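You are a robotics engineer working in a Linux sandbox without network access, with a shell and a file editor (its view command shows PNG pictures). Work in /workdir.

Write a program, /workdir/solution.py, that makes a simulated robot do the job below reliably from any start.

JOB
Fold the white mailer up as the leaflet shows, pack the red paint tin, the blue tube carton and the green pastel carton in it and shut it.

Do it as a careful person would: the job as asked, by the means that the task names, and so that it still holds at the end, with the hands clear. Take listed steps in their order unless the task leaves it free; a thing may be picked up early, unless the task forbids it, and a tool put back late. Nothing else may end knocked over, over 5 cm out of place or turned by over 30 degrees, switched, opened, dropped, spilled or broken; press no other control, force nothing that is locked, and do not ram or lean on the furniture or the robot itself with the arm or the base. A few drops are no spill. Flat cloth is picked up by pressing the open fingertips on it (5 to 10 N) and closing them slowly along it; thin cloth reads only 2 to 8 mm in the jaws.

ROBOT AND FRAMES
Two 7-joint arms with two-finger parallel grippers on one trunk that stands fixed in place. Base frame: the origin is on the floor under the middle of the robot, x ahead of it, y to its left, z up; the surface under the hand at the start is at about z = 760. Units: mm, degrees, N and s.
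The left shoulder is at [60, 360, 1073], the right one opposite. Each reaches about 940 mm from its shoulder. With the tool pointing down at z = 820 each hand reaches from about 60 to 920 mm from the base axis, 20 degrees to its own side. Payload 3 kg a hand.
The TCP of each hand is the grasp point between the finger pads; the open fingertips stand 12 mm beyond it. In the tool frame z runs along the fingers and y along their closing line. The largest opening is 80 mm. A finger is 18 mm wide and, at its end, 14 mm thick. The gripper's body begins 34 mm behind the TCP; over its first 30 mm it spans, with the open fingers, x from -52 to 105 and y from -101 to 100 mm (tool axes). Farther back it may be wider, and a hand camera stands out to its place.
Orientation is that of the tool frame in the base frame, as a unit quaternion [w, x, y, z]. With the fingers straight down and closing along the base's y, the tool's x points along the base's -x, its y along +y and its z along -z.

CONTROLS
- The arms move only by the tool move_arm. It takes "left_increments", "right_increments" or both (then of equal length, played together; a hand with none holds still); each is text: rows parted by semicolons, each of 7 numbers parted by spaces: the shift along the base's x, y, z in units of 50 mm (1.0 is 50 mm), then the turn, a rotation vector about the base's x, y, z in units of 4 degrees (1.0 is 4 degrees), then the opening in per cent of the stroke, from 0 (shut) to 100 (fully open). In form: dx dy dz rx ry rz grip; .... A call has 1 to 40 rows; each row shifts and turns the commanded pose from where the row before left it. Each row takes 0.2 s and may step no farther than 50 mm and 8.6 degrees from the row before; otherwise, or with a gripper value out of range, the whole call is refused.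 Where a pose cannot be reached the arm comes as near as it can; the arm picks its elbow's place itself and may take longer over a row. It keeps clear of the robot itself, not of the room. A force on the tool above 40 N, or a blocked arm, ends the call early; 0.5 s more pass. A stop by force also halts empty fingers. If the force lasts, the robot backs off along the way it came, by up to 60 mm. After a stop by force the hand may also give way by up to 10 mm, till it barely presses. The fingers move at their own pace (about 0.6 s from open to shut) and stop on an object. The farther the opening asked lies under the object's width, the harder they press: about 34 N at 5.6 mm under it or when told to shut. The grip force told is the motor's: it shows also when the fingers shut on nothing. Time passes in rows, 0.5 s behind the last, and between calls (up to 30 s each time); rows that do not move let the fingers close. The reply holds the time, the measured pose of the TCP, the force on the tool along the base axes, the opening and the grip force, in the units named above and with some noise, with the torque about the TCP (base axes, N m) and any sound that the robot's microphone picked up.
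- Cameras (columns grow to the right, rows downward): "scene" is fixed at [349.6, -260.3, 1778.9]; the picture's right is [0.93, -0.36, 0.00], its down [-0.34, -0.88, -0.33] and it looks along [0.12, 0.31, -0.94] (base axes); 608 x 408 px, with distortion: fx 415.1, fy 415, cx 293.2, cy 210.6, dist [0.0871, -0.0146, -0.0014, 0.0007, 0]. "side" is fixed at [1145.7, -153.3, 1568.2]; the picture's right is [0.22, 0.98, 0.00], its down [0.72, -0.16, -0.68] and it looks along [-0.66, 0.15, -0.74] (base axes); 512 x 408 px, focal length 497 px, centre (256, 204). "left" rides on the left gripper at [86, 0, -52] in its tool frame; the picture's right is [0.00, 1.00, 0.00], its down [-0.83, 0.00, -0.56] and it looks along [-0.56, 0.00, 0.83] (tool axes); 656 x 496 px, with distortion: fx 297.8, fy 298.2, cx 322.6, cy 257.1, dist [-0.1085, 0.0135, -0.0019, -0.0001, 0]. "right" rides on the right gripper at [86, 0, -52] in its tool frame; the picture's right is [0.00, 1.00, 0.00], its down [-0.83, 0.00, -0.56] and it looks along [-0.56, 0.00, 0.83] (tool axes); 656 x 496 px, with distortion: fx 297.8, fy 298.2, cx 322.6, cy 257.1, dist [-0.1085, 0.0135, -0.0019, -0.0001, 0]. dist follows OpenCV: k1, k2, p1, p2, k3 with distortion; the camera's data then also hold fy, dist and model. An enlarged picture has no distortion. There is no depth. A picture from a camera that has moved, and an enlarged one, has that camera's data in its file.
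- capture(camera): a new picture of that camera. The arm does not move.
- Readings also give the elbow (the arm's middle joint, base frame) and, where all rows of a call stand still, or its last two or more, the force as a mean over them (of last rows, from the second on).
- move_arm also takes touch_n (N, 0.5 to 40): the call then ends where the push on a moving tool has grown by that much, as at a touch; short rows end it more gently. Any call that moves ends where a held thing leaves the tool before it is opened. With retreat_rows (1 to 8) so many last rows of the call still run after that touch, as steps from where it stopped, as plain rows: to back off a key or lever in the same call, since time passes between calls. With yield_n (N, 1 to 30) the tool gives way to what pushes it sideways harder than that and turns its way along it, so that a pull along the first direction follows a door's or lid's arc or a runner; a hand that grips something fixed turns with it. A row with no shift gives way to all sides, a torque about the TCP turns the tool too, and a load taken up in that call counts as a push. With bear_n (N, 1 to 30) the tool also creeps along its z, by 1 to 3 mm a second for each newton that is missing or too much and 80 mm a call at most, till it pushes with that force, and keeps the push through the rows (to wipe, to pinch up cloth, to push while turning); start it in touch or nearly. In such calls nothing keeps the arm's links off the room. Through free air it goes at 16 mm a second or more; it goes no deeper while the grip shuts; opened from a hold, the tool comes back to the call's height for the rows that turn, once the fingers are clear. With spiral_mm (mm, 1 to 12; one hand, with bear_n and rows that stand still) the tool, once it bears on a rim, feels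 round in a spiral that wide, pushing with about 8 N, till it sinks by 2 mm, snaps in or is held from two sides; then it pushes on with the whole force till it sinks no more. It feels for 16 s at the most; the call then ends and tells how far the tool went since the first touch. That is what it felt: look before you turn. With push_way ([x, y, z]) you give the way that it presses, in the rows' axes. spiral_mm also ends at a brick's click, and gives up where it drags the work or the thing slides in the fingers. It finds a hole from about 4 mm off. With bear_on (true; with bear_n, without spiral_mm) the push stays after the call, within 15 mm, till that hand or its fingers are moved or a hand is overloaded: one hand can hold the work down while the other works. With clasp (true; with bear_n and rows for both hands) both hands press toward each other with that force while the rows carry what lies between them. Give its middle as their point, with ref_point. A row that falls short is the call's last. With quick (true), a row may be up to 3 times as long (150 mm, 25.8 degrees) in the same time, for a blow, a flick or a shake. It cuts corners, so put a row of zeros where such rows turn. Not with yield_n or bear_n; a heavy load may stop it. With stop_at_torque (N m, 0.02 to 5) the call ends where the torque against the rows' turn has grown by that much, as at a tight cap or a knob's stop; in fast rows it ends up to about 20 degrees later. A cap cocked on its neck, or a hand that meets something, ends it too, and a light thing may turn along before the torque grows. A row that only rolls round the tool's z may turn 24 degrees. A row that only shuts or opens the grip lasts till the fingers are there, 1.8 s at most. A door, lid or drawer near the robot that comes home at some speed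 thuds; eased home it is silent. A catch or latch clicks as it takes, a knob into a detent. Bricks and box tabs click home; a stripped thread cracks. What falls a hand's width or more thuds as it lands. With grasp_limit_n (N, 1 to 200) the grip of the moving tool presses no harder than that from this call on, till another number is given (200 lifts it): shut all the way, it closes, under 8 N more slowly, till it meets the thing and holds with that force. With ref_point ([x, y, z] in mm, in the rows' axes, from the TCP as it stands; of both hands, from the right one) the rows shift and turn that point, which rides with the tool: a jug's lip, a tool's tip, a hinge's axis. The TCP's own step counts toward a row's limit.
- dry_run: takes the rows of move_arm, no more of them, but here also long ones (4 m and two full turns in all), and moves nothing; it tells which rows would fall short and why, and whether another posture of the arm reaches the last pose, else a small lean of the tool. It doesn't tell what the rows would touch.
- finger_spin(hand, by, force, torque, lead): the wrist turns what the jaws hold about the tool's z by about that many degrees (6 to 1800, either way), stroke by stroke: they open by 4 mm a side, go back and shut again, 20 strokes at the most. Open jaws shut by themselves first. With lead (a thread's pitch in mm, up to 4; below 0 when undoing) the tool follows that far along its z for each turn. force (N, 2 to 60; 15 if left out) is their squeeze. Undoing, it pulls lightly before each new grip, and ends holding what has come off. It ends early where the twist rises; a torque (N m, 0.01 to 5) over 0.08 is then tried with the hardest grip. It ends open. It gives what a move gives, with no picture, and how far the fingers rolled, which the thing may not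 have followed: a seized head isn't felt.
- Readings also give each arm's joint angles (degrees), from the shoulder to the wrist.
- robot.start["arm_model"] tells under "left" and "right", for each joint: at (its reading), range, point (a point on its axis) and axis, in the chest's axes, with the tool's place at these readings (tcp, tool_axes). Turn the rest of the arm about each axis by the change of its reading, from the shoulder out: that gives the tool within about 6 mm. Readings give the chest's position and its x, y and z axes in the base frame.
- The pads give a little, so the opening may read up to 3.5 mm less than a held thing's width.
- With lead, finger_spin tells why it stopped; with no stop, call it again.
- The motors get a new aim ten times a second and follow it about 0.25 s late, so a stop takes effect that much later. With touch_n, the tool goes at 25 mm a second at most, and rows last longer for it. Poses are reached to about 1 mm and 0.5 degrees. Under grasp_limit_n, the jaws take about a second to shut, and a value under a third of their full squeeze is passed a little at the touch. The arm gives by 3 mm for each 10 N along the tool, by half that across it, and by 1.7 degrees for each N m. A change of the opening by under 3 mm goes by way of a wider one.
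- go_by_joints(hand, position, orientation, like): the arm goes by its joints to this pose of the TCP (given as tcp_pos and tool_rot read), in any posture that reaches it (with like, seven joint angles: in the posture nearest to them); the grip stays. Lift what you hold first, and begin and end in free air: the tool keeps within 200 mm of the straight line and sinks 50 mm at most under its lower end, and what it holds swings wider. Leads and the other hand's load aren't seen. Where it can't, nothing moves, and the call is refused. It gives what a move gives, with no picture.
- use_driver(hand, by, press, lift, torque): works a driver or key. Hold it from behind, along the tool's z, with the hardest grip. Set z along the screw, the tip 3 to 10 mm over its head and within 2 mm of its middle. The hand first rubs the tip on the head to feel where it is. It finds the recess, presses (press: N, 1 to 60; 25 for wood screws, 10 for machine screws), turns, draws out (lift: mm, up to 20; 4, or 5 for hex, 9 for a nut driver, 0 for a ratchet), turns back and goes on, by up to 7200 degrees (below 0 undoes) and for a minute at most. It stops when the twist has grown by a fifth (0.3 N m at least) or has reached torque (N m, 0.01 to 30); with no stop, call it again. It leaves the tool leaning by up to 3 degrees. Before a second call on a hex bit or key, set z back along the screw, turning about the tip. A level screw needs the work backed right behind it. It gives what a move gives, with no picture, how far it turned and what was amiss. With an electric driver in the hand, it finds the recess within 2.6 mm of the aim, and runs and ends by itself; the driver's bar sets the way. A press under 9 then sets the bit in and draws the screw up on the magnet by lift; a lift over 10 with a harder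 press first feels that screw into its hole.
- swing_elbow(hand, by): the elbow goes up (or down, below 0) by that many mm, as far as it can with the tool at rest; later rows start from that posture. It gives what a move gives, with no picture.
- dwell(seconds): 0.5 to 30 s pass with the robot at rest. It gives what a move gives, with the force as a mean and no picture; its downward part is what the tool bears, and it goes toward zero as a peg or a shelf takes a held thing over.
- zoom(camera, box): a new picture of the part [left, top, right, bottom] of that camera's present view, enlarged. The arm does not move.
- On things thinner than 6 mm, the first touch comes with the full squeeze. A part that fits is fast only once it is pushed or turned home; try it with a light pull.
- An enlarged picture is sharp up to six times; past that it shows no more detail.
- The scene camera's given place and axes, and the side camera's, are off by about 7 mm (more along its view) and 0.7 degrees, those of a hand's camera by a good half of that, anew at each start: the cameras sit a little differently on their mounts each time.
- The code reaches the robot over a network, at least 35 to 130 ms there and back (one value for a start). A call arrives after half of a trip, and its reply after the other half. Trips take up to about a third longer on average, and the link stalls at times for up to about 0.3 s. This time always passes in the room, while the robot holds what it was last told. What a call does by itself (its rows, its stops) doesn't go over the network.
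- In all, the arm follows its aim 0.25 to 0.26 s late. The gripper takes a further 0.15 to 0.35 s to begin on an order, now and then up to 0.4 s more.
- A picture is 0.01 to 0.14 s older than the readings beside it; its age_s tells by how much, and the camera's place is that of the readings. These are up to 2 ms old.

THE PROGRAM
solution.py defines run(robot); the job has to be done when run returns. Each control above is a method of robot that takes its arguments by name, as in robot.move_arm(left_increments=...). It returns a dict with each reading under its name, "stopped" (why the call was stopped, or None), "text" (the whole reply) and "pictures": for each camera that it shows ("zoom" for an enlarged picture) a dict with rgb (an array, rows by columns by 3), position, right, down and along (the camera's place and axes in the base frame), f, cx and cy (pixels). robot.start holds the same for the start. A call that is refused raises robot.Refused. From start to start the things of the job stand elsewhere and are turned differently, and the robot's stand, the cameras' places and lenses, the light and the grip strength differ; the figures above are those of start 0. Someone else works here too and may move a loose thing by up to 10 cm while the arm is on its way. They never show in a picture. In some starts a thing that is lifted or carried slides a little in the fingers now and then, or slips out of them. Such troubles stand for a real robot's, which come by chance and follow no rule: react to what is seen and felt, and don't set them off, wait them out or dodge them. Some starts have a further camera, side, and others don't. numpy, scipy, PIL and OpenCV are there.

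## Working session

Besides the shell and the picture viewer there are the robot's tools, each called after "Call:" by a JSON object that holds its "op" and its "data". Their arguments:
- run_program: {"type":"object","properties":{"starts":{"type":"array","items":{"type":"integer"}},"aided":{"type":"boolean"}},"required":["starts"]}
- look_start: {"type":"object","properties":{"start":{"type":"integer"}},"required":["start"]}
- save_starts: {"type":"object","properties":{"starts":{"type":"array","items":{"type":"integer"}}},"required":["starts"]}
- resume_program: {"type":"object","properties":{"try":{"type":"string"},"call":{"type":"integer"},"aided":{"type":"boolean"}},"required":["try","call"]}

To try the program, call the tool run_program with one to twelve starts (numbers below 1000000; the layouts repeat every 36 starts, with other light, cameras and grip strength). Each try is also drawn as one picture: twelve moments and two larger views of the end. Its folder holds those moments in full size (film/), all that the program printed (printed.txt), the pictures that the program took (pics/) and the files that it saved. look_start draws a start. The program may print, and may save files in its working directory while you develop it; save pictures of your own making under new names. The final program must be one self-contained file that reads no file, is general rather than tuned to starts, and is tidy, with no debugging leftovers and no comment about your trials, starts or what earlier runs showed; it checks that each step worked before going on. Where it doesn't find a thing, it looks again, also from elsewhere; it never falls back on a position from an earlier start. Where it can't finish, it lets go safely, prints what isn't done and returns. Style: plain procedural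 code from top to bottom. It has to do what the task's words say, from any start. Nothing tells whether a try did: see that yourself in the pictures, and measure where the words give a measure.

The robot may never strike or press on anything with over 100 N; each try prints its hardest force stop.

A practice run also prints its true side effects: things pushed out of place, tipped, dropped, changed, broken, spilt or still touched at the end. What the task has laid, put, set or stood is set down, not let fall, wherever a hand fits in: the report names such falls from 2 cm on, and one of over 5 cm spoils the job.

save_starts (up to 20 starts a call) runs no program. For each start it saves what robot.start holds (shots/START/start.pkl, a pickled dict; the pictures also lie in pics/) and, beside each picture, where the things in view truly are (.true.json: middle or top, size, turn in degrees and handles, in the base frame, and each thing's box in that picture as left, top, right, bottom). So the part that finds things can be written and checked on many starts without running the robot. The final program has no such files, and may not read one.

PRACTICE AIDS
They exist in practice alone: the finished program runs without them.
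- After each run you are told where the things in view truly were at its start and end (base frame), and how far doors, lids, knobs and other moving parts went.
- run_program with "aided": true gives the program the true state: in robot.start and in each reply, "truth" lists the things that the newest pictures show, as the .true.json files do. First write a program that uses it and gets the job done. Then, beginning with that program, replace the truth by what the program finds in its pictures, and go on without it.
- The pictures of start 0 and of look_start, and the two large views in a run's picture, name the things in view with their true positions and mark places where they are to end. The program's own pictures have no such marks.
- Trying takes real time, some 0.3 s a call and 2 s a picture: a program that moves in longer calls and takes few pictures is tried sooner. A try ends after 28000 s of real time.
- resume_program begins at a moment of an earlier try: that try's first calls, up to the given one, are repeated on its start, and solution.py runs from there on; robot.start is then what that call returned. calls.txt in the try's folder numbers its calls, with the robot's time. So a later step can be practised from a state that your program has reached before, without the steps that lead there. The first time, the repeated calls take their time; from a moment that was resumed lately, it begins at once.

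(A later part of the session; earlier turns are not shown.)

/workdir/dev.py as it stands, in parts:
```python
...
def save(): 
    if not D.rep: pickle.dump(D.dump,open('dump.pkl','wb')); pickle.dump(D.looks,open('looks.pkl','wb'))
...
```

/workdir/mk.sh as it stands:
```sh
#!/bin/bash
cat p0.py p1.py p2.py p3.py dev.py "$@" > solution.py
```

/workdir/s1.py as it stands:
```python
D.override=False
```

```bash
cd /workdir; cat dev.py; cat vw.py | head -30
```

```text
# ---- dev wrapper: records calls, logs vision against the truth, may override
import sys,pickle,time
np.set_printoptions(precision=1, suppress=True, linewidth=160)
D=SimpleNamespace(n=0,dump=[],true={},when={},looks=[],caps=0,extra=False,override=True,rep=False,verbose=False,stop=None,last={})
NAMES={'front wall':'front','back wall':'back','lid':'lid','tuck flap':'flap'}
for _w,_s in (('left',-1),('right',1)):
    for _a,_b in (('front ear','front ear'),('back ear','back ear'),('lid wing','wing'),('outer wall','outer'),('wall top','top'),('inner wall','inner')): NAMES[_w+' '+_a]=(_b,_s)
SHORT={v:(''.join(w[0] for w in k.split()) if ' ' in k else k) for k,v in NAMES.items()}
def log(*a):
    if D.rep: print(*a)
    else:
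        with open('log.txt','a') as f: print(*a,file=f)
def fm(v,d=0): return '('+' '.join('%.*f'%(d,x) for x in v)+')'
def note(r):
    for t in r.get('truth',[]): D.true[t['name']]=t; D.when[t['name']]=D.n
def true_box(since=0):
    b={}; m=D.true.get('white mailer')
    if m and D.when['white mailer']>=since: b=dict(x=m['centre'][0],y=m['centre'][1],yaw=m['yaw'])
    for k,v in NAMES.items():
        if D.when.get('white mailer '+k,-1)>=since: b[v]=D.true['white mailer '+k]['now']
    return b
def true_item(name,level=0):
    t=D.true.get(name); return t and dict(name=name,x=t['centre'][0],y=t['centre'][1],yaw=t['yaw'],level=level)
def caller():
    f=sys._getframe(2); o=[]
    while f and len(o)<2:
        if f.f_code.co_name not in('both','move','call','<lambda>','take_view','view_from','take_posture','achieve','look','<listcomp>'): o.append(f.f_code.co_name)
        f=f.f_back
    return o[0]
def save(): 
    if not D.rep: pickle.dump(D.dump,open('dump.pkl','wb')); pickle.dump(D.looks,open('looks.pkl','wb'))
class Proxy:
    def __init__(s,robot): s.r=robot; s.start=robot.start; s.Refused=robot.Refused; D.rep=type(robot).__module__=='rep'; note(robot.start)
    def __getattr__(s,name):
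        def call(**kw):
            r=getattr(s.r,name)(**kw); D.n+=1; note(r); D.caps+=name=='capture'; tag=caller()
            hands=[h for h in HAND if HAND[h]+'_increments' in kw or kw.get('hand')==HAND[h]]; has=getattr(G,'box',None)
            D.dump.append(dict({k:v for k,v in r.items() if k!='pictures'},n=D.n,tag=tag,c=place(G.box) if has else V(0,0,760),R=mailer_axes() if has else np.eye(3),cmd=dict(G.aim),hands=hands,kw={k:v for k,v in kw.items() if 'incr' not in k}))
            e=[l[-150:] for l in r['text'].split('\n') if 'reach' in l.lower()]
            if r['stopped'] and ('touch_n' not in kw or tag!='meet_edge'): e.append('STOP '+r['stopped'][:90])
            if D.rep: e+=['%s:%.0f'%kv for kv in s.r.touch.items() if kv[1]>.3 and (not ('pad' in kv[0] and (kv[1]<12 or '>fw' in kv[0])) or ':' in kv[0].split('>')[1])]; s.r.touch={}
            if D.verbose and has:
                A=true_box(D.n); ch={SHORT[k]:a for k,a in A.items() if k in SHORT and abs(a-D.last.get(SHORT[k],0))>1.9}; D.last.update(ch)
                for h in hands:
                    R=Rot.from_quat(np.roll(r[HAND[h]+'_tool_rot'],-1)).as_matrix()
                    e.insert(0,'%s%s F%s w%.1f'%(HAND[h][0],fm(mailer_axes().T@(r[HAND[h]+'_tcp_pos']+12*R[:,2]-place(G.box))*(h,1,1),1),fm(mailer_axes().T@r[HAND[h]+'_wrist_force']*(h,1,1),1),r[HAND[h]+'_gripper_width']))
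                e.insert(0,' '.join('%s=%.0f'%kv for kv in ch.items())+' |')
            if e: log('#%d %s'%(D.n,tag),*e,r.get('heard',''))
            return r
        return call
_fit_mailer,_fit_item,_look,_run=fit_mailer,fit_item,look,run
def record(kind,views,state,args,res,tb):
    D.looks.append(dict(kind=kind,n=D.n,caps=[v.cap for v in views],gaps=[v.gap for v in views],state=dict(state),args=args,res=res and dict(res),truth=tb,mount=dict(G.mount),edge=G.edge,white=dict(G.white)))
_take_view=take_view
def take_view(s):
    if D.rep: return None
    v=_take_view(s); v.cap=D.caps-1; v.gap=width(s); v.n=D.n; return v
_agreement=agreement
def agreement(*a):
    q=_agreement(*a); G.quality=max(G.quality,q); return q
def fit_mailer(views,state,reach,turn,unsure=()):
    G.quality=0
    if D.rep: b={**state,**{k:v for k,v in true_box().items() if k in('x','y','yaw','front','back','lid','flap',*unsure)}}; b['x']+=D.err[0]; b['y']+=D.err[1]; b['yaw']+=D.err[2]; log('STATE',' '.join('%s=%.0f'%(SHORT[k],a) for k,a in true_box().items() if k in SHORT and abs(a)>1)); return b
    t=time.time(); res=_fit_mailer(views,state,reach,turn,unsure); tb=true_box(views[0].n-1); t=time.time()-t; more=[]
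    if D.extra and len(views)==2:
        middle=place(G.box)+mailer_axes()@V(0,0 if G.box['back'] else 55,0)
        for ahead,spin in D.extra: more+=view_from(min(middle[0]+ahead,640),middle[1],150,spin)
        tb=true_box(views[0].n-1)
    record('mailer',views+more,state,(reach,turn,unsure),res,tb)
    o='L%d t%.0f q%.2f'%(D.n,G.reply['t'],G.quality)
    if res and 'x' in tb: e=V(res['x']-tb['x'],res['y']-tb['y'],wrap(res['yaw']-tb['yaw'])); o+=' e'+fm(e,1)
    elif res: o+=fm([res['x'],res['y'],res['yaw']])
    keys=[k for k in SHORT if (k in unsure or k in tb and abs(tb[k]-(res or state)[k])>7) or not tb and k in('back','lid','flap') and state['back']]
    log(o,' '.join('%s=%s/%s'%(SHORT[k],'%.0f'%(res or state)[k],'%.0f'%tb[k] if k in tb else '?') for k in keys))
    if D.override and 'x' in tb:
        if not res or np.abs(e).max()>3.5: log('OVERRIDE pose'); res={**state,**tb}
        for k in unsure:
            if abs(res[k]-tb.get(k,state[k]))>12: log('OVERRIDE',k); res[k]=tb.get(k,state[k])
    save(); return res
def fit_item(views,state,reach,least=.6):
    G.quality=0
    if D.rep: return true_item(state['name'],state['level'])
    res=_fit_item(views,state,reach,least); t=true_item(state['name'],state['level']); fresh=t and D.when[state['name']]>=views[0].n-1
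    record('item',views,state,(reach,least),res,t if fresh else None)
    e=V(res['x']-t['x'],res['y']-t['y'],wrap(res['yaw']-t['yaw'],180)) if res and fresh else None
    if not res and least<.85 or e is not None and np.abs(e).max()>3.9 or res and G.quality<.7: log('I%d %s q%.2f'%(D.n,state['name'][:3],G.quality),'none' if e is None else fm(e,1))
    if D.override and fresh and (not res or np.abs(e).max()>6): log('OVERRIDE item'); return t
    return res
def run(robot):
    global print
    if not D.__dict__.get('err'): D.err=(0,0,0)
    if type(robot).__module__!='rep':
        import builtins
        def print(*a,**k): builtins.print(*a,**k); k or log('SAY',*[str(x)[:160] for x in a])
    try: (D.__dict__.get('main') or _run)(Proxy(robot))
    finally: save()
import sys,glob,cv2,numpy as np,os
# vw.py run pattern cols scale  -> v/o.png
run=sorted(glob.glob('runs/%s*'%sys.argv[1]))[-1] if sys.argv[1]!='last' else sorted(glob.glob('runs/*'),key=os.path.getmtime)[-1]
pats=sys.argv[2].split(','); cols=int(sys.argv[3]); sc=float(sys.argv[4]) if len(sys.argv)>4 else 1
fs=sorted(set(f for p in pats for f in glob.glob(run+'/pics/'+p+'.png') if not os.path.basename(f).startswith('000')))
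if len(sys.argv)>5:
    a,b=map(int,sys.argv[5].split(':')); fs=fs[a:b]
ims=[]
W,H=int(656*sc),int(496*sc)
for f in fs:
    im=cv2.imread(f); s=min(W/im.shape[1],H/im.shape[0]); im=cv2.resize(im,None,fx=s,fy=s,interpolation=cv2.INTER_AREA if s<1 else cv2.INTER_CUBIC)
    g=np.percentile(im,98); im=np.clip(im*(min(2.0,230/max(g,1))),0,255).astype(np.uint8)
    t=np.zeros((H,W,3),np.uint8); t[:im.shape[0],:im.shape[1]]=im[:H,:W]
    cv2.putText(t,os.path.basename(f)[:-4],(4,16),0,0.55,(0,255,255),2); ims.append(t)
while len(ims)%cols: ims.append(ims[0]*0)
cv2.imwrite('v/o.png',np.vstack([np.hstack(ims[i:i+cols]) for i in range(0,len(ims),cols)])); print(run,len(fs))
```

```bash
cd /workdir; python3 -c "
from PIL import Image
n=['278_left','281_left','284_left','320_left','323_left','326_left']
im=[Image.open('runs/040_start577/pics/%s.png'%k) for k in n]
o=Image.new('RGB',(656*3,496*2))
for i,a in enumerate(im): o.paste(a,(656*(i%3),496*(i//3)))
o.save('v/o.png')"
```

```text
(no output)
```

View /workdir/v/o.png

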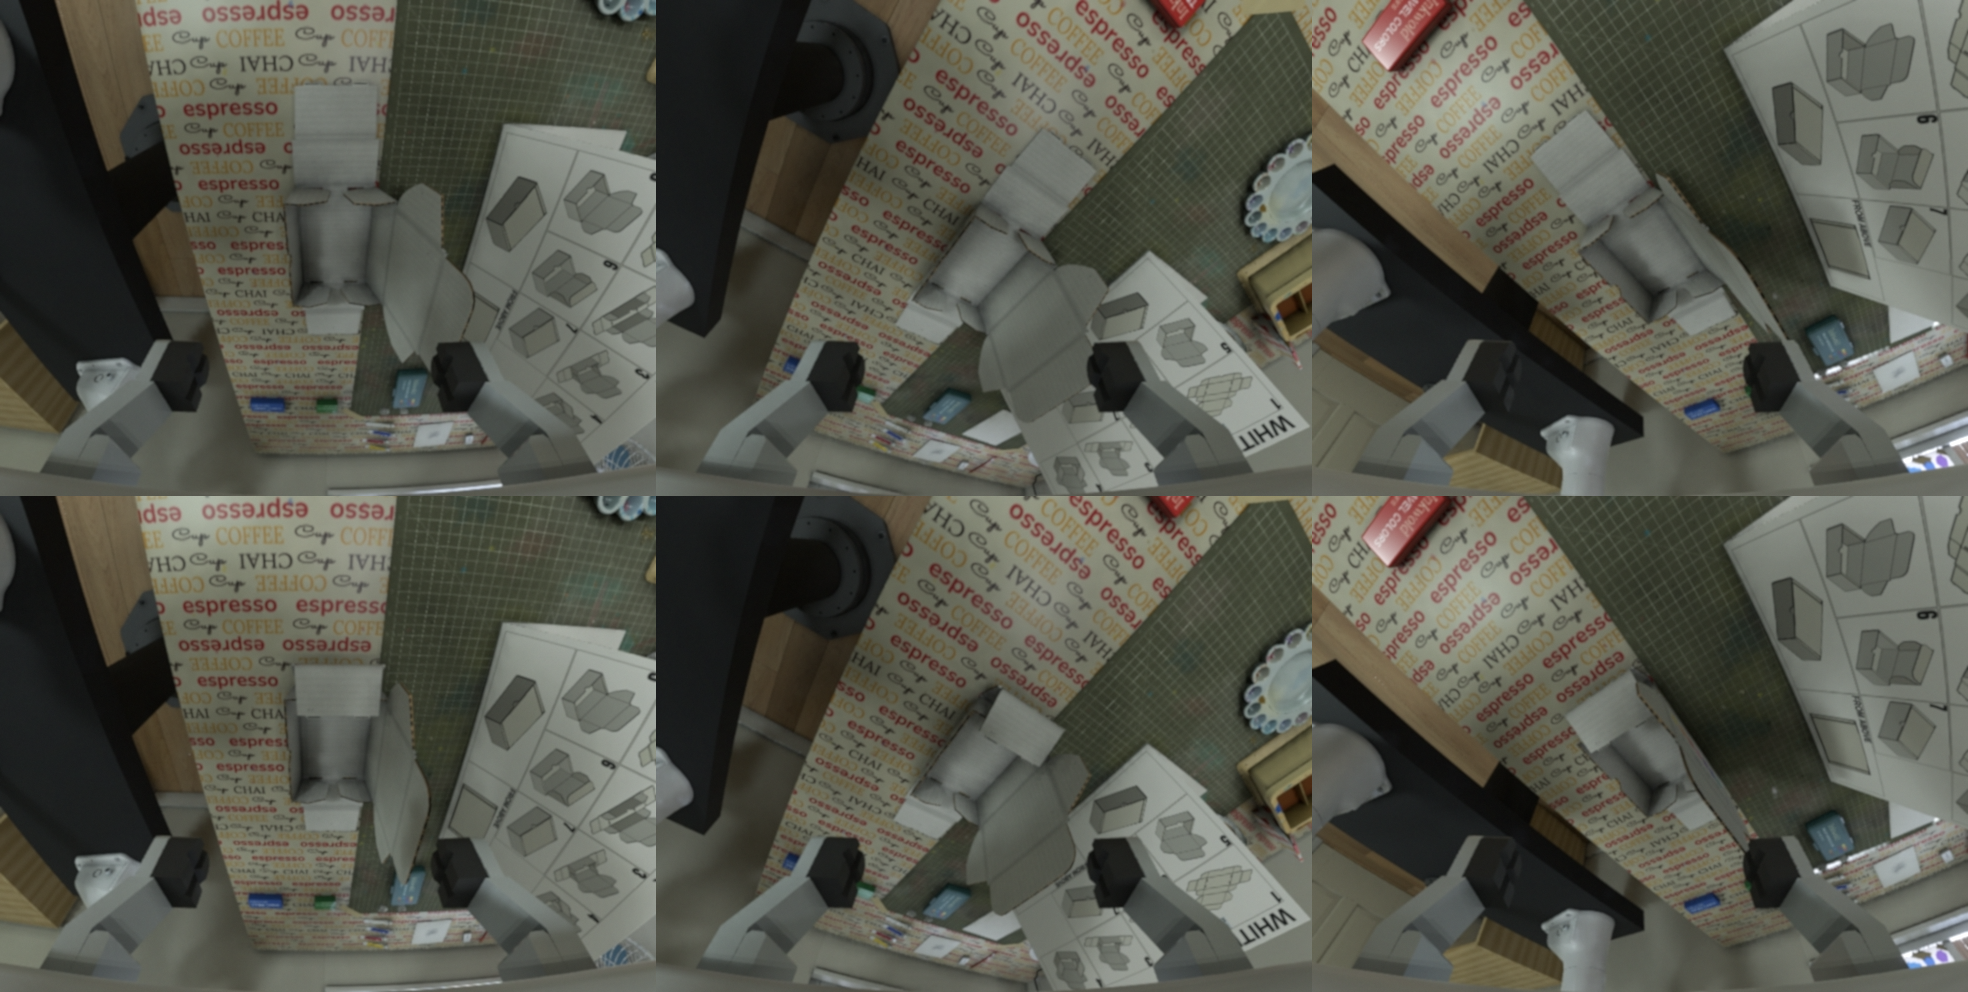

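```bash
cd /workdir; ./mk.sh s1.py; python3 -m py_compile solution.py
```

```text
(no output)
```

Call:
{"op": "run_program", "data": {"starts": [577,613,25,29,30,32,34,36], "aided": true}}

```text
start 577: the program ran to its end; ended at 959 s after 525 calls; force stops 1, the hardest at 40 N; side effects: none; picture: runs/041_start577/film.png
truly, at the start (base frame, mm): white mailer middle [452.0, 85.0, 762.0], turned -53.0 degrees; red paint tin middle [479.0, 394.0, 769.0], turned 157.0 degrees; white mailer inside top [455.0, 87.0, 764.0], turned -53.0 degrees; blue tube carton middle [404.0, -209.0, 768.0], turned -29.0 degrees; green pastel carton middle [550.0, -384.0, 768.0], turned 176.0 degrees; watercolour set lid middle [734.0, -325.0, 779.0], turned to -0.0 degrees (shut 0.0, open 184.0); pocket watercolour set middle [735.0, -325.0, 768.0], turned -86.0 degrees; white mailer left lid wing middle [525.0, 264.0, 763.0], turned to -0.0 degrees (shut 90.0, open 0.0); white mailer right inner wall middle [562.0, -61.0, 763.0], turned to 0.0 degrees (shut 90.0, open 0.0); white mailer tuck flap middle [647.0, 232.0, 764.0], turned to -0.0 degrees (shut 90.0, open 0.0); white mailer lid middle [584.0, 185.0, 763.0], turned to -0.0 degrees (shut 90.0, open 0.0); white mailer left back ear middle [452.0, 221.0, 762.0], turned to 0.0 degrees (shut 90.0, open 0.0); white mailer right wall top middle [543.0, -36.0, 763.0], turned to 0.0 degrees (shut 90.0, open 0.0); white mailer back wall middle [519.0, 135.0, 763.0], turned to 0.0 degrees (shut 90.0, open 0.0); empty half pan middle [695.0, -435.0, 767.0], turned -108.0 degrees; white mailer right outer wall middle [523.0, -9.0, 763.0], turned to 0.0 degrees (shut 90.0, open 0.0)
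truly, at the end (base frame, mm): white mailer middle [558.0, 75.0, 763.0], turned -90.0 degrees; red paint tin middle [573.0, 76.0, 773.0], turned 91.0 degrees; white mailer inside top [562.0, 75.0, 764.0], turned -90.0 degrees; blue tube carton middle [569.0, 71.0, 791.0], turned 91.0 degrees; green pastel carton middle [569.0, 73.0, 808.0], turned -89.0 degrees; white mailer right wall top middle [557.0, -10.0, 822.0], turned to 88.0 degrees (shut 90.0, open 0.0); white mailer left wall top middle [557.0, 160.0, 822.0], turned to 88.1 degrees (shut 90.0, open 0.0); white mailer right outer wall middle [558.0, -14.0, 792.0], turned to 89.5 degrees (shut 90.0, open 0.0); white mailer right front ear middle [527.0, -10.0, 790.0], turned to 89.5 degrees (shut 90.0, open 0.0); white mailer right inner wall middle [558.0, -6.0, 793.0], turned to 91.3 degrees (shut 90.0, open 0.0); white mailer right lid wing middle [558.0, 1.0, 798.0], turned to 96.6 degrees (shut 90.0, open 0.0); white mailer left outer wall middle [557.0, 164.0, 792.0], turned to 89.5 degrees (shut 90.0, open 0.0); white mailer right back ear middle [587.0, -10.0, 791.0], turned to 89.5 degrees (shut 90.0, open 0.0); white mailer left front ear middle [526.0, 160.0, 790.0], turned to 89.5 degrees (shut 90.0, open 0.0); white mailer left inner wall middle [557.0, 156.0, 793.0], turned to 91.2 degrees (shut 90.0, open 0.0); white mailer left lid wing middle [558.0, 150.0, 798.0], turned to 96.5 degrees (shut 90.0, open 0.0)
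truly, parts that move: watercolour set lid turns from 0 (shut) to 184 (open) degrees: -0 at the start, -0 to -0 on the way, -0 at the end; white mailer left lid wing turns from 90 (shut) to 0 (open) degrees: -0 at the start, -0 to 163 on the way, 96.5 at the end; white mailer right inner wall turns from 90 (shut) to 0 (open) degrees: 0 at the start, 0 to 109.6 on the way, 91.3 at the end; white mailer tuck flap turns from 90 (shut) to 0 (open) degrees: -0 at the start, -0.3 to 123.7 on the way, 88.4 at the end; white mailer lid turns from 90 (shut) to 0 (open) degrees: -0 at the start, -77.8 to 91.2 on the way, 91.2 at the end; white mailer left back ear turns from 90 (shut) to 0 (open) degrees: 0 at the start, -29.6 to 155.6 on the way, 89.5 at the end; white mailer right wall top turns from 90 (shut) to 0 (open) degrees: 0 at the start, -0.1 to 98.1 on the way, 88 at the end; white mailer back wall turns from 90 (shut) to 0 (open) degrees: 0 at the start, 0 to 148.6 on the way, 91.3 at the end
Trying to bring the blank to the edge: stopped in row 6 (left hand): the force on the tool passed its limit at 40 N (the readings are from after the stop); the commanded pose is now the measured one
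The mailer is folded, packed and shut.

start 613: the program ran to its end; ended at 1058 s after 574 calls; force stops 1, the hardest at 40 N; side effects: none; picture: runs/041_start613/film.png
truly, at the start (base frame, mm): white mailer middle [452.0, 85.0, 762.0], turned -53.0 degrees; red paint tin middle [479.0, 394.0, 769.0], turned 157.0 degrees; white mailer inside top [455.0, 87.0, 764.0], turned -53.0 degrees; blue tube carton middle [404.0, -209.0, 768.0], turned -29.0 degrees; green pastel carton middle [550.0, -384.0, 768.0], turned 176.0 degrees; white mailer left lid wing middle [525.0, 264.0, 763.0], turned to -0.0 degrees (shut 90.0, open 0.0); white mailer tuck flap middle [647.0, 232.0, 764.0], turned to -0.0 degrees (shut 90.0, open 0.0); white mailer lid middle [584.0, 185.0, 763.0], turned to -0.0 degrees (shut 90.0, open 0.0); watercolour set lid middle [734.0, -325.0, 779.0], turned to -0.0 degrees (shut 0.0, open 184.0); white mailer right inner wall middle [562.0, -61.0, 763.0], turned to 0.0 degrees (shut 90.0, open 0.0); white mailer left back ear middle [452.0, 221.0, 762.0], turned to 0.0 degrees (shut 90.0, open 0.0); pocket watercolour set middle [735.0, -325.0, 768.0], turned -86.0 degrees; white mailer right wall top middle [543.0, -36.0, 763.0], turned to 0.0 degrees (shut 90.0, open 0.0); white mailer back wall middle [519.0, 135.0, 763.0], turned to 0.0 degrees (shut 90.0, open 0.0); white mailer right front ear middle [452.0, -51.0, 762.0], turned to -0.0 degrees (shut 90.0, open 0.0); white mailer right outer wall middle [523.0, -9.0, 763.0], turned to 0.0 degrees (shut 90.0, open 0.0)
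truly, at the end (base frame, mm): white mailer middle [539.0, 64.0, 761.0], turned -91.0 degrees; red paint tin middle [550.0, 65.0, 772.0], turned 89.0 degrees; white mailer inside top [543.0, 64.0, 763.0], turned -91.0 degrees; blue tube carton middle [552.0, 65.0, 789.0], turned 90.0 degrees; green pastel carton middle [551.0, 60.0, 806.0], turned -91.0 degrees; white mailer right wall top middle [538.0, -21.0, 821.0], turned to 88.2 degrees (shut 90.0, open 0.0); white mailer right outer wall middle [538.0, -24.0, 791.0], turned to 89.5 degrees (shut 90.0, open 0.0); white mailer right inner wall middle [538.0, -17.0, 792.0], turned to 91.1 degrees (shut 90.0, open 0.0); white mailer left wall top middle [541.0, 150.0, 821.0], turned to 88.6 degrees (shut 90.0, open 0.0); white mailer right back ear middle [568.0, -21.0, 789.0], turned to 89.5 degrees (shut 90.0, open 0.0); white mailer right lid wing middle [539.0, -10.0, 797.0], turned to 96.5 degrees (shut 90.0, open 0.0); white mailer right front ear middle [507.0, -20.0, 790.0], turned to 89.5 degrees (shut 90.0, open 0.0); white mailer left outer wall middle [541.0, 153.0, 791.0], turned to 89.5 degrees (shut 90.0, open 0.0); white mailer left inner wall middle [541.0, 146.0, 792.0], turned to 90.7 degrees (shut 90.0, open 0.0); white mailer left front ear middle [510.0, 150.0, 790.0], turned to 89.5 degrees (shut 90.0, open 0.0); white mailer left back ear middle [570.0, 149.0, 789.0], turned to 89.5 degrees (shut 90.0, open 0.0)
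truly, parts that move: white mailer left lid wing turns from 90 (shut) to 0 (open) degrees: -0 at the start, -0 to 163.8 on the way, 95.8 at the end; white mailer tuck flap turns from 90 (shut) to 0 (open) degrees: -0 at the start, -0.1 to 120.7 on the way, 88.4 at the end; white mailer lid turns from 90 (shut) to 0 (open) degrees: -0 at the start, -73 to 91.2 on the way, 91.2 at the end; watercolour set lid turns from 0 (shut) to 184 (open) degrees: -0 at the start, -0 to -0 on the way, -0 at the end; white mailer right inner wall turns from 90 (shut) to 0 (open) degrees: 0 at the start, 0 to 109.4 on the way, 91.1 at the end; white mailer left back ear turns from 90 (shut) to 0 (open) degrees: 0 at the start, -41.7 to 156.6 on the way, 89.5 at the end; white mailer right wall top turns from 90 (shut) to 0 (open) degrees: 0 at the start, -0.1 to 98.9 on the way, 88.2 at the end; white mailer back wall turns from 90 (shut) to 0 (open) degrees: 0 at the start, 0 to 151.4 on the way, 91.3 at the end
Trying to bring the blank to the edge: stopped in row 7 (left hand): the force on the tool passed its limit at 40 N (the readings are from after the stop); the commanded pose is now the measured one
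Packing the red paint tin: what the hand held slipped out
Packing the blue tube carton: what the hand held slipped out
The mailer is folded, packed and shut.

start 25: the program ran to its end; ended at 972 s after 522 calls; force stops 0; side effects: none; picture: runs/041_start25/film.png
truly, at the start (base frame, mm): white mailer middle [485.0, 31.0, 762.0], turned -126.0 degrees; red paint tin middle [464.0, 255.0, 769.0], turned 115.0 degrees; white mailer inside top [488.0, 29.0, 764.0], turned -126.0 degrees; blue tube carton middle [452.0, -254.0, 768.0], turned -120.0 degrees; green pastel carton middle [541.0, -373.0, 768.0], turned 7.0 degrees; white mailer left inner wall middle [593.0, 179.0, 763.0], turned to -0.0 degrees (shut 90.0, open 0.0); white mailer right lid wing middle [561.0, -146.0, 763.0], turned to -0.0 degrees (shut 90.0, open 0.0); white mailer left wall top middle [574.0, 153.0, 763.0], turned to -0.0 degrees (shut 90.0, open 0.0); white mailer left outer wall middle [555.0, 126.0, 763.0], turned to -0.0 degrees (shut 90.0, open 0.0); white mailer left back ear middle [616.0, 71.0, 763.0], turned to 0.0 degrees (shut 90.0, open 0.0); white mailer right back ear middle [488.0, -105.0, 762.0], turned to -0.0 degrees (shut 90.0, open 0.0); white mailer tuck flap middle [682.0, -112.0, 764.0], turned to -0.0 degrees (shut 90.0, open 0.0); watercolour set lid middle [784.0, -325.0, 779.0], turned to -0.0 degrees (shut 0.0, open 184.0); white mailer left front ear middle [483.0, 167.0, 762.0], turned to -0.0 degrees (shut 90.0, open 0.0); white mailer lid middle [619.0, -66.0, 763.0], turned to -0.0 degrees (shut 90.0, open 0.0); pocket watercolour set middle [785.0, -325.0, 768.0], turned -86.0 degrees
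truly, at the end (base frame, mm): white mailer middle [599.0, 80.0, 762.0], turned -92.0 degrees; red paint tin middle [612.0, 82.0, 772.0], turned 88.0 degrees; white mailer inside top [603.0, 79.0, 763.0], turned -92.0 degrees; blue tube carton middle [610.0, 78.0, 790.0], turned -93.0 degrees; green pastel carton middle [610.0, 77.0, 807.0], turned 88.0 degrees; white mailer right wall top middle [596.0, -6.0, 821.0], turned to 88.5 degrees (shut 90.0, open 0.0); white mailer left wall top middle [602.0, 165.0, 821.0], turned to 87.7 degrees (shut 90.0, open 0.0); white mailer right front ear middle [565.0, -5.0, 790.0], turned to 89.5 degrees (shut 90.0, open 0.0); white mailer left front ear middle [571.0, 166.0, 790.0], turned to 89.6 degrees (shut 90.0, open 0.0); white mailer right outer wall middle [596.0, -9.0, 791.0], turned to 89.5 degrees (shut 90.0, open 0.0); white mailer left outer wall middle [602.0, 168.0, 791.0], turned to 89.5 degrees (shut 90.0, open 0.0); white mailer right inner wall middle [596.0, -2.0, 792.0], turned to 90.8 degrees (shut 90.0, open 0.0); white mailer right lid wing middle [597.0, 5.0, 797.0], turned to 96.6 degrees (shut 90.0, open 0.0); white mailer left inner wall middle [601.0, 161.0, 792.0], turned to 91.6 degrees (shut 90.0, open 0.0); white mailer left lid wing middle [602.0, 155.0, 797.0], turned to 94.9 degrees (shut 90.0, open 0.0); white mailer right back ear middle [625.0, -7.0, 789.0], turned to 89.5 degrees (shut 90.0, open 0.0)
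truly, parts that move: white mailer left inner wall turns from 90 (shut) to 0 (open) degrees: -0 at the start, -0 to 110.1 on the way, 91.6 at the end; white mailer right lid wing turns from 90 (shut) to 0 (open) degrees: -0 at the start, -0.3 to 167 on the way, 96.6 at the end; white mailer left wall top turns from 90 (shut) to 0 (open) degrees: -0 at the start, -0.6 to 99.2 on the way, 87.7 at the end; white mailer left outer wall turns from 90 (shut) to 0 (open) degrees: -0 at the start, -3.8 to 90.5 on the way, 89.5 at the end; white mailer left back ear turns from 90 (shut) to 0 (open) degrees: 0 at the start, -40.2 to 156.5 on the way, 89.5 at the end; white mailer right back ear turns from 90 (shut) to 0 (open) degrees: -0 at the start, -40.2 to 167.2 on the way, 89.5 at the end; white mailer tuck flap turns from 90 (shut) to 0 (open) degrees: -0 at the start, -0.8 to 118.7 on the way, 88.4 at the end; watercolour set lid turns from 0 (shut) to 184 (open) degrees: -0 at the start, -0 to -0 on the way, -0 at the end
Moving the blue tube carton aside: what the hand held slipped out
Packing the blue tube carton: what the hand held slipped out
The mailer is folded, packed and shut.

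start 29: the program ran to its end; ended at 930 s after 488 calls; force stops 0; side effects: none; picture: runs/041_start29/film.png
truly, at the start (base frame, mm): white mailer middle [495.0, -130.0, 762.0], turned -73.0 degrees; red paint tin middle [499.0, 245.0, 769.0], turned 74.0 degrees; white mailer inside top [499.0, -129.0, 764.0], turned -73.0 degrees; blue tube carton middle [417.0, -440.0, 768.0], turned -48.0 degrees; green pastel carton middle [594.0, -438.0, 768.0], turned -108.0 degrees; white mailer left inner wall middle [442.0, 45.0, 762.0], turned to -0.0 degrees (shut 90.0, open 0.0); white mailer left wall top middle [452.0, 14.0, 762.0], turned to -0.0 degrees (shut 90.0, open 0.0); white mailer left outer wall middle [461.0, -17.0, 762.0], turned to -0.0 degrees (shut 90.0, open 0.0); white mailer left front ear middle [385.0, -50.0, 762.0], turned to 0.0 degrees (shut 90.0, open 0.0); white mailer right front ear middle [448.0, -258.0, 762.0], turned to -0.0 degrees (shut 90.0, open 0.0); white mailer right inner wall middle [549.0, -305.0, 763.0], turned to -0.0 degrees (shut 90.0, open 0.0); white mailer left back ear middle [542.0, -2.0, 763.0], turned to 0.0 degrees (shut 90.0, open 0.0); white mailer right wall top middle [539.0, -274.0, 763.0], turned to -0.0 degrees (shut 90.0, open 0.0); white mailer right outer wall middle [530.0, -243.0, 763.0], turned to -0.0 degrees (shut 90.0, open 0.0); white mailer front wall middle [416.0, -154.0, 762.0], turned to 0.0 degrees (shut 90.0, open 0.0); white mailer left lid wing middle [625.0, 13.0, 763.0], turned to 0.0 degrees (shut 90.0, open 0.0)
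truly, at the end (base frame, mm): white mailer middle [579.0, 79.0, 761.0], turned -92.0 degrees; red paint tin middle [589.0, 79.0, 772.0], turned 88.0 degrees; white mailer inside top [583.0, 79.0, 763.0], turned -92.0 degrees; blue tube carton middle [589.0, 77.0, 789.0], turned -92.0 degrees; green pastel carton middle [590.0, 79.0, 806.0], turned -92.0 degrees; white mailer right wall top middle [576.0, -6.0, 821.0], turned to 88.2 degrees (shut 90.0, open 0.0); white mailer left wall top middle [582.0, 164.0, 821.0], turned to 88.6 degrees (shut 90.0, open 0.0); white mailer right outer wall middle [576.0, -9.0, 791.0], turned to 89.5 degrees (shut 90.0, open 0.0); white mailer right front ear middle [546.0, -5.0, 790.0], turned to 89.5 degrees (shut 90.0, open 0.0); white mailer left front ear middle [552.0, 165.0, 790.0], turned to 89.6 degrees (shut 90.0, open 0.0); white mailer left outer wall middle [583.0, 168.0, 791.0], turned to 89.5 degrees (shut 90.0, open 0.0); white mailer right inner wall middle [576.0, -2.0, 792.0], turned to 91.1 degrees (shut 90.0, open 0.0); white mailer right lid wing middle [577.0, 5.0, 797.0], turned to 97.1 degrees (shut 90.0, open 0.0); white mailer left inner wall middle [582.0, 161.0, 792.0], turned to 90.7 degrees (shut 90.0, open 0.0); white mailer left lid wing middle [583.0, 154.0, 797.0], turned to 96.9 degrees (shut 90.0, open 0.0); white mailer right back ear middle [606.0, -7.0, 789.0], turned to 89.5 degrees (shut 90.0, open 0.0)
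truly, parts that move: white mailer left inner wall turns from 90 (shut) to 0 (open) degrees: -0 at the start, -0 to 109.9 on the way, 90.7 at the end; white mailer left wall top turns from 90 (shut) to 0 (open) degrees: -0 at the start, -0.6 to 99 on the way, 88.6 at the end; white mailer left outer wall turns from 90 (shut) to 0 (open) degrees: -0 at the start, -0.8 to 90.5 on the way, 89.5 at the end; white mailer left front ear turns from 90 (shut) to 0 (open) degrees: 0 at the start, -5.1 to 158.2 on the way, 89.6 at the end; white mailer right front ear turns from 90 (shut) to 0 (open) degrees: -0 at the start, -5.1 to 157.4 on the way, 89.5 at the end; white mailer right inner wall turns from 90 (shut) to 0 (open) degrees: -0 at the start, -0 to 109.4 on the way, 91.1 at the end; white mailer left back ear turns from 90 (shut) to 0 (open) degrees: 0 at the start, -40.4 to 159.6 on the way, 89.5 at the end; white mailer right wall top turns from 90 (shut) to 0 (open) degrees: -0 at the start, -0.1 to 99 on the way, 88.2 at the end
Moving the red paint tin aside: what the hand held slipped out
The mailer is folded, packed and shut.

start 30: the program ran to its end; ended at 957 s after 483 calls; force stops 0; side effects: none; picture: runs/041_start30/film.png
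truly, at the start (base frame, mm): white mailer middle [601.0, 30.0, 762.0], turned -75.0 degrees; red paint tin middle [627.0, 329.0, 769.0], turned 164.0 degrees; white mailer inside top [605.0, 31.0, 764.0], turned -75.0 degrees; blue tube carton middle [720.0, -174.0, 770.0], turned 52.0 degrees; green pastel carton middle [556.0, -348.0, 768.0], turned -126.0 degrees; white mailer left inner wall middle [553.0, 207.0, 762.0], turned to -0.0 degrees (shut 90.0, open 0.0); white mailer left wall top middle [561.0, 176.0, 762.0], turned to -0.0 degrees (shut 90.0, open 0.0); white mailer left outer wall middle [570.0, 144.0, 762.0], turned to -0.0 degrees (shut 90.0, open 0.0); white mailer left front ear middle [493.0, 113.0, 762.0], turned to 0.0 degrees (shut 90.0, open 0.0); white mailer left back ear middle [652.0, 157.0, 763.0], turned to 0.0 degrees (shut 90.0, open 0.0); white mailer front wall middle [521.0, 8.0, 762.0], turned to 0.0 degrees (shut 90.0, open 0.0); white mailer back wall middle [682.0, 52.0, 763.0], turned to 0.0 degrees (shut 90.0, open 0.0); white mailer left lid wing middle [735.0, 169.0, 763.0], turned to 0.0 degrees (shut 90.0, open 0.0); white mailer lid middle [761.0, 74.0, 764.0], turned to -0.0 degrees (shut 90.0, open 0.0); white mailer right inner wall middle [650.0, -147.0, 762.0], turned to -0.0 degrees (shut 90.0, open 0.0); white mailer right front ear middle [551.0, -96.0, 762.0], turned to -0.0 degrees (shut 90.0, open 0.0)
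truly, at the end (base frame, mm): white mailer middle [604.0, 83.0, 761.0], turned -89.0 degrees; red paint tin middle [614.0, 88.0, 772.0], turned 92.0 degrees; white mailer inside top [608.0, 84.0, 763.0], turned -89.0 degrees; blue tube carton middle [614.0, 80.0, 789.0], turned 91.0 degrees; green pastel carton middle [617.0, 83.0, 806.0], turned -88.0 degrees; white mailer left wall top middle [602.0, 169.0, 821.0], turned to 88.4 degrees (shut 90.0, open 0.0); white mailer right wall top middle [606.0, -2.0, 821.0], turned to 87.7 degrees (shut 90.0, open 0.0); white mailer left front ear middle [571.0, 168.0, 790.0], turned to 89.6 degrees (shut 90.0, open 0.0); white mailer left outer wall middle [602.0, 172.0, 791.0], turned to 89.5 degrees (shut 90.0, open 0.0); white mailer right front ear middle [575.0, -2.0, 790.0], turned to 89.5 degrees (shut 90.0, open 0.0); white mailer left inner wall middle [602.0, 165.0, 792.0], turned to 90.9 degrees (shut 90.0, open 0.0); white mailer left lid wing middle [603.0, 159.0, 797.0], turned to 93.4 degrees (shut 90.0, open 0.0); white mailer right outer wall middle [606.0, -5.0, 791.0], turned to 89.5 degrees (shut 90.0, open 0.0); white mailer right inner wall middle [606.0, 2.0, 792.0], turned to 91.6 degrees (shut 90.0, open 0.0); white mailer right lid wing middle [607.0, 9.0, 797.0], turned to 95.6 degrees (shut 90.0, open 0.0); white mailer left back ear middle [632.0, 169.0, 789.0], turned to 89.5 degrees (shut 90.0, open 0.0)
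truly, parts that move: white mailer left inner wall turns from 90 (shut) to 0 (open) degrees: -0 at the start, -0 to 110.6 on the way, 90.9 at the end; white mailer left wall top turns from 90 (shut) to 0 (open) degrees: -0 at the start, -0.6 to 99 on the way, 88.4 at the end; white mailer left outer wall turns from 90 (shut) to 0 (open) degrees: -0 at the start, -0.3 to 90.5 on the way, 89.5 at the end; white mailer left front ear turns from 90 (shut) to 0 (open) degrees: 0 at the start, -3.9 to 160.9 on the way, 89.6 at the end; white mailer left back ear turns from 90 (shut) to 0 (open) degrees: 0 at the start, -27.8 to 156.4 on the way, 89.5 at the end; white mailer front wall turns from 90 (shut) to 0 (open) degrees: 0 at the start, 0 to 136.6 on the way, 89 at the end; white mailer back wall turns from 90 (shut) to 0 (open) degrees: 0 at the start, 0 to 148.2 on the way, 91.3 at the end; white mailer left lid wing turns from 90 (shut) to 0 (open) degrees: 0 at the start, 0 to 162.5 on the way, 93.4 at the end
The mailer is folded, packed and shut.

start 32: the program ran to its end; ended at 1031 s after 541 calls; force stops 1, the hardest at 40 N; side effects: none; picture: runs/041_start32/film.png
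truly, at the start (base frame, mm): white mailer middle [592.0, 98.0, 762.0], turned -57.0 degrees; red paint tin middle [594.0, 409.0, 769.0], turned 113.0 degrees; white mailer inside top [596.0, 100.0, 764.0], turned -57.0 degrees; blue tube carton middle [577.0, -151.0, 768.0], turned -111.0 degrees; green pastel carton middle [687.0, -281.0, 768.0], turned 101.0 degrees; white mailer left back ear middle [602.0, 233.0, 762.0], turned to 0.0 degrees (shut 90.0, open 0.0); white mailer left outer wall middle [528.0, 196.0, 762.0], turned to 0.0 degrees (shut 90.0, open 0.0); white mailer left wall top middle [510.0, 224.0, 762.0], turned to 0.0 degrees (shut 90.0, open 0.0); white mailer left inner wall middle [492.0, 251.0, 762.0], turned to 0.0 degrees (shut 90.0, open 0.0); white mailer left lid wing middle [677.0, 271.0, 763.0], turned to -0.0 degrees (shut 90.0, open 0.0); white mailer back wall middle [662.0, 143.0, 763.0], turned to 0.0 degrees (shut 90.0, open 0.0); white mailer left front ear middle [464.0, 143.0, 761.0], turned to 0.0 degrees (shut 90.0, open 0.0); white mailer lid middle [731.0, 188.0, 763.0], turned to -0.0 degrees (shut 90.0, open 0.0); white mailer right front ear middle [583.0, -38.0, 762.0], turned to -0.0 degrees (shut 90.0, open 0.0); white mailer front wall middle [523.0, 52.0, 762.0], turned to 0.0 degrees (shut 90.0, open 0.0); white mailer tuck flap middle [796.0, 231.0, 764.0], turned to -0.0 degrees (shut 90.0, open 0.0)
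truly, at the end (base frame, mm): white mailer middle [581.0, 83.0, 761.0], turned -92.0 degrees; red paint tin middle [592.0, 82.0, 772.0], turned 88.0 degrees; white mailer inside top [585.0, 83.0, 763.0], turned -92.0 degrees; blue tube carton middle [592.0, 84.0, 789.0], turned -92.0 degrees; green pastel carton middle [591.0, 84.0, 806.0], turned 88.0 degrees; white mailer left wall top middle [583.0, 168.0, 821.0], turned to 89.2 degrees (shut 90.0, open 0.0); white mailer right wall top middle [579.0, -2.0, 821.0], turned to 87.8 degrees (shut 90.0, open 0.0); white mailer left front ear middle [553.0, 169.0, 790.0], turned to 89.5 degrees (shut 90.0, open 0.0); white mailer left outer wall middle [583.0, 171.0, 791.0], turned to 89.5 degrees (shut 90.0, open 0.0); white mailer right outer wall middle [579.0, -6.0, 791.0], turned to 89.5 degrees (shut 90.0, open 0.0); white mailer right front ear middle [548.0, -1.0, 790.0], turned to 89.5 degrees (shut 90.0, open 0.0); white mailer left inner wall middle [583.0, 164.0, 792.0], turned to 90.1 degrees (shut 90.0, open 0.0); white mailer left lid wing middle [584.0, 158.0, 797.0], turned to 96.2 degrees (shut 90.0, open 0.0); white mailer right inner wall middle [579.0, 2.0, 792.0], turned to 91.5 degrees (shut 90.0, open 0.0); white mailer right lid wing middle [580.0, 8.0, 797.0], turned to 96.5 degrees (shut 90.0, open 0.0); white mailer left back ear middle [613.0, 167.0, 789.0], turned to 89.5 degrees (shut 90.0, open 0.0)
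truly, parts that move: white mailer left back ear turns from 90 (shut) to 0 (open) degrees: 0 at the start, -37.3 to 159 on the way, 89.5 at the end; white mailer left outer wall turns from 90 (shut) to 0 (open) degrees: 0 at the start, -0.6 to 90.5 on the way, 89.5 at the end; white mailer left wall top turns from 90 (shut) to 0 (open) degrees: 0 at the start, -0.6 to 99.1 on the way, 89.2 at the end; white mailer left inner wall turns from 90 (shut) to 0 (open) degrees: 0 at the start, 0 to 103.5 on the way, 90.1 at the end; white mailer left lid wing turns from 90 (shut) to 0 (open) degrees: -0 at the start, -0 to 162 on the way, 96.2 at the end; white mailer back wall turns from 90 (shut) to 0 (open) degrees: 0 at the start, 0 to 150.1 on the way, 91.3 at the end; white mailer left front ear turns from 90 (shut) to 0 (open) degrees: 0 at the start, -8.3 to 157.8 on the way, 89.5 at the end; white mailer lid turns from 90 (shut) to 0 (open) degrees: -0 at the start, -73.4 to 91.2 on the way, 91.2 at the end
Moving the blue tube carton aside: what the hand held slipped out
Moving the blue tube carton aside: what the hand held slipped out
The mailer is folded, packed and shut.

start 34: the program ran to its end; ended at 906 s after 475 calls; force stops 0; side effects: none; picture: runs/041_start34/film.png
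truly, at the start (base frame, mm): white mailer middle [609.0, -60.0, 762.0], turned -65.0 degrees; red paint tin middle [640.0, 210.0, 769.0], turned 37.0 degrees; white mailer inside top [613.0, -58.0, 764.0], turned -65.0 degrees; blue tube carton middle [624.0, -403.0, 768.0], turned -139.0 degrees; green pastel carton middle [640.0, -499.0, 768.0], turned -38.0 degrees; white mailer left inner wall middle [533.0, 106.0, 762.0], turned to 0.0 degrees (shut 90.0, open 0.0); white mailer left wall top middle [546.0, 77.0, 762.0], turned to 0.0 degrees (shut 90.0, open 0.0); white mailer left outer wall middle [560.0, 47.0, 762.0], turned to -0.0 degrees (shut 90.0, open 0.0); white mailer left back ear middle [639.0, 73.0, 763.0], turned to 0.0 degrees (shut 90.0, open 0.0); white mailer left front ear middle [489.0, 5.0, 762.0], turned to 0.0 degrees (shut 90.0, open 0.0); white mailer left lid wing middle [719.0, 99.0, 763.0], turned to 0.0 degrees (shut 90.0, open 0.0); white mailer right front ear middle [580.0, -193.0, 762.0], turned to -0.0 degrees (shut 90.0, open 0.0); white mailer back wall middle [685.0, -25.0, 763.0], turned to 0.0 degrees (shut 90.0, open 0.0); white mailer right inner wall middle [685.0, -227.0, 763.0], turned to -0.0 degrees (shut 90.0, open 0.0); white mailer right wall top middle [672.0, -197.0, 763.0], turned to -0.0 degrees (shut 90.0, open 0.0); white mailer front wall middle [534.0, -95.0, 762.0], turned to 0.0 degrees (shut 90.0, open 0.0)
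truly, at the end (base frame, mm): white mailer middle [599.0, 79.0, 761.0], turned -88.0 degrees; red paint tin middle [612.0, 84.0, 772.0], turned -88.0 degrees; white mailer inside top [603.0, 79.0, 763.0], turned -88.0 degrees; blue tube carton middle [612.0, 75.0, 789.0], turned -88.0 degrees; green pastel carton middle [612.0, 86.0, 806.0], turned -89.0 degrees; white mailer right wall top middle [602.0, -6.0, 821.0], turned to 88.5 degrees (shut 90.0, open 0.0); white mailer left wall top middle [597.0, 164.0, 821.0], turned to 88.8 degrees (shut 90.0, open 0.0); white mailer right front ear middle [571.0, -7.0, 790.0], turned to 89.5 degrees (shut 90.0, open 0.0); white mailer left front ear middle [566.0, 163.0, 790.0], turned to 89.5 degrees (shut 90.0, open 0.0); white mailer right outer wall middle [602.0, -10.0, 791.0], turned to 89.5 degrees (shut 90.0, open 0.0); white mailer left outer wall middle [596.0, 167.0, 791.0], turned to 89.5 degrees (shut 90.0, open 0.0); white mailer right inner wall middle [602.0, -2.0, 792.0], turned to 90.8 degrees (shut 90.0, open 0.0); white mailer right lid wing middle [602.0, 3.0, 797.0], turned to 92.3 degrees (shut 90.0, open 0.0); white mailer left inner wall middle [597.0, 160.0, 792.0], turned to 90.5 degrees (shut 90.0, open 0.0); white mailer left lid wing middle [598.0, 155.0, 797.0], turned to 92.1 degrees (shut 90.0, open 0.0); white mailer left back ear middle [626.0, 165.0, 789.0], turned to 89.5 degrees (shut 90.0, open 0.0)
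truly, parts that move: white mailer left inner wall turns from 90 (shut) to 0 (open) degrees: 0 at the start, 0 to 109.5 on the way, 90.5 at the end; white mailer left wall top turns from 90 (shut) to 0 (open) degrees: 0 at the start, -0.6 to 99 on the way, 88.8 at the end; white mailer left outer wall turns from 90 (shut) to 0 (open) degrees: -0 at the start, -0.7 to 90.5 on the way, 89.5 at the end; white mailer left back ear turns from 90 (shut) to 0 (open) degrees: 0 at the start, -42.4 to 163.3 on the way, 89.5 at the end; white mailer left front ear turns from 90 (shut) to 0 (open) degrees: 0 at the start, -10.1 to 155.6 on the way, 89.5 at the end; white mailer left lid wing turns from 90 (shut) to 0 (open) degrees: 0 at the start, 0 to 164.5 on the way, 92.1 at the end; white mailer right front ear turns from 90 (shut) to 0 (open) degrees: -0 at the start, -10.1 to 151.2 on the way, 89.5 at the end; white mailer back wall turns from 90 (shut) to 0 (open) degrees: 0 at the start, 0 to 151.7 on the way, 91.3 at the end
The mailer is folded, packed and shut.

start 36: the program ran to its end; ended at 1127 s after 574 calls; force stops 0; side effects: none; picture: runs/041_start36/film.png
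truly, at the start (base frame, mm): white mailer middle [513.0, 66.0, 762.0], turned -82.0 degrees; red paint tin middle [487.0, 376.0, 769.0], turned -70.0 degrees; white mailer inside top [517.0, 67.0, 764.0], turned -82.0 degrees; blue tube carton middle [555.0, -341.0, 768.0], turned -64.0 degrees; green pastel carton middle [587.0, -187.0, 768.0], turned -100.0 degrees; white mailer right inner wall middle [539.0, -115.0, 763.0], turned to -0.0 degrees (shut 90.0, open 0.0); white mailer right wall top middle [535.0, -83.0, 763.0], turned to -0.0 degrees (shut 90.0, open 0.0); white mailer right outer wall middle [530.0, -51.0, 763.0], turned to -0.0 degrees (shut 90.0, open 0.0); white mailer right back ear middle [610.0, -30.0, 763.0], turned to -0.0 degrees (shut 90.0, open 0.0); white mailer right front ear middle [447.0, -53.0, 762.0], turned to -0.0 degrees (shut 90.0, open 0.0); white mailer left wall top middle [492.0, 216.0, 762.0], turned to -0.0 degrees (shut 90.0, open 0.0); white mailer left inner wall middle [487.0, 247.0, 762.0], turned to -0.0 degrees (shut 90.0, open 0.0); white mailer left outer wall middle [497.0, 183.0, 762.0], turned to -0.0 degrees (shut 90.0, open 0.0); white mailer right lid wing middle [691.0, -8.0, 764.0], turned to 0.0 degrees (shut 90.0, open 0.0); watercolour set lid middle [784.0, -325.0, 779.0], turned to -0.0 degrees (shut 0.0, open 184.0); white mailer left back ear middle [579.0, 185.0, 763.0], turned to 0.0 degrees (shut 90.0, open 0.0)
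truly, at the end (base frame, mm): white mailer middle [521.0, 54.0, 761.0], turned -121.0 degrees; red paint tin middle [539.0, 51.0, 772.0], turned -120.0 degrees; white mailer inside top [525.0, 52.0, 763.0], turned -121.0 degrees; blue tube carton middle [541.0, 50.0, 789.0], turned 60.0 degrees; green pastel carton middle [537.0, 52.0, 806.0], turned -120.0 degrees; white mailer right lid wing middle [485.0, -11.0, 840.0], turned to 97.6 degrees (shut 90.0, open 0.0); white mailer right wall top middle [478.0, -20.0, 821.0], turned to 89.3 degrees (shut 90.0, open 0.0); white mailer right back ear middle [504.0, -35.0, 790.0], turned to 89.5 degrees (shut 90.0, open 0.0); white mailer right outer wall middle [476.0, -23.0, 791.0], turned to 89.5 degrees (shut 90.0, open 0.0); white mailer right inner wall middle [480.0, -16.0, 792.0], turned to 90.0 degrees (shut 90.0, open 0.0); white mailer lid middle [535.0, 45.0, 856.0], turned to 49.0 degrees (shut 90.0, open 0.0); white mailer left lid wing middle [561.0, 117.0, 840.0], turned to 95.2 degrees (shut 90.0, open 0.0); white mailer left wall top middle [565.0, 127.0, 821.0], turned to 88.3 degrees (shut 90.0, open 0.0); white mailer right front ear middle [452.0, -4.0, 790.0], turned to 89.5 degrees (shut 90.0, open 0.0); white mailer left front ear middle [539.0, 142.0, 790.0], turned to 89.5 degrees (shut 90.0, open 0.0); white mailer back wall middle [568.0, 26.0, 791.0], turned to 89.0 degrees (shut 90.0, open 0.0)
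truly, parts that move: white mailer right inner wall turns from 90 (shut) to 0 (open) degrees: -0 at the start, -0 to 108.9 on the way, 90 at the end; white mailer right wall top turns from 90 (shut) to 0 (open) degrees: -0 at the start, -0.1 to 99.1 on the way, 89.3 at the end; white mailer right outer wall turns from 90 (shut) to 0 (open) degrees: -0 at the start, -0.7 to 90.5 on the way, 89.5 at the end; white mailer right back ear turns from 90 (shut) to 0 (open) degrees: -0 at the start, -41 to 167 on the way, 89.5 at the end; white mailer right front ear turns from 90 (shut) to 0 (open) degrees: -0 at the start, -9.1 to 160.3 on the way, 89.5 at the end; white mailer left wall top turns from 90 (shut) to 0 (open) degrees: -0 at the start, -0.6 to 99 on the way, 88.3 at the end; white mailer left inner wall turns from 90 (shut) to 0 (open) degrees: -0 at the start, -0 to 102.3 on the way, 91 at the end; white mailer left outer wall turns from 90 (shut) to 0 (open) degrees: -0 at the start, -0.2 to 90.5 on the way, 89.5 at the end
Stopped: could not shut the lid. Not done: shut it.
```

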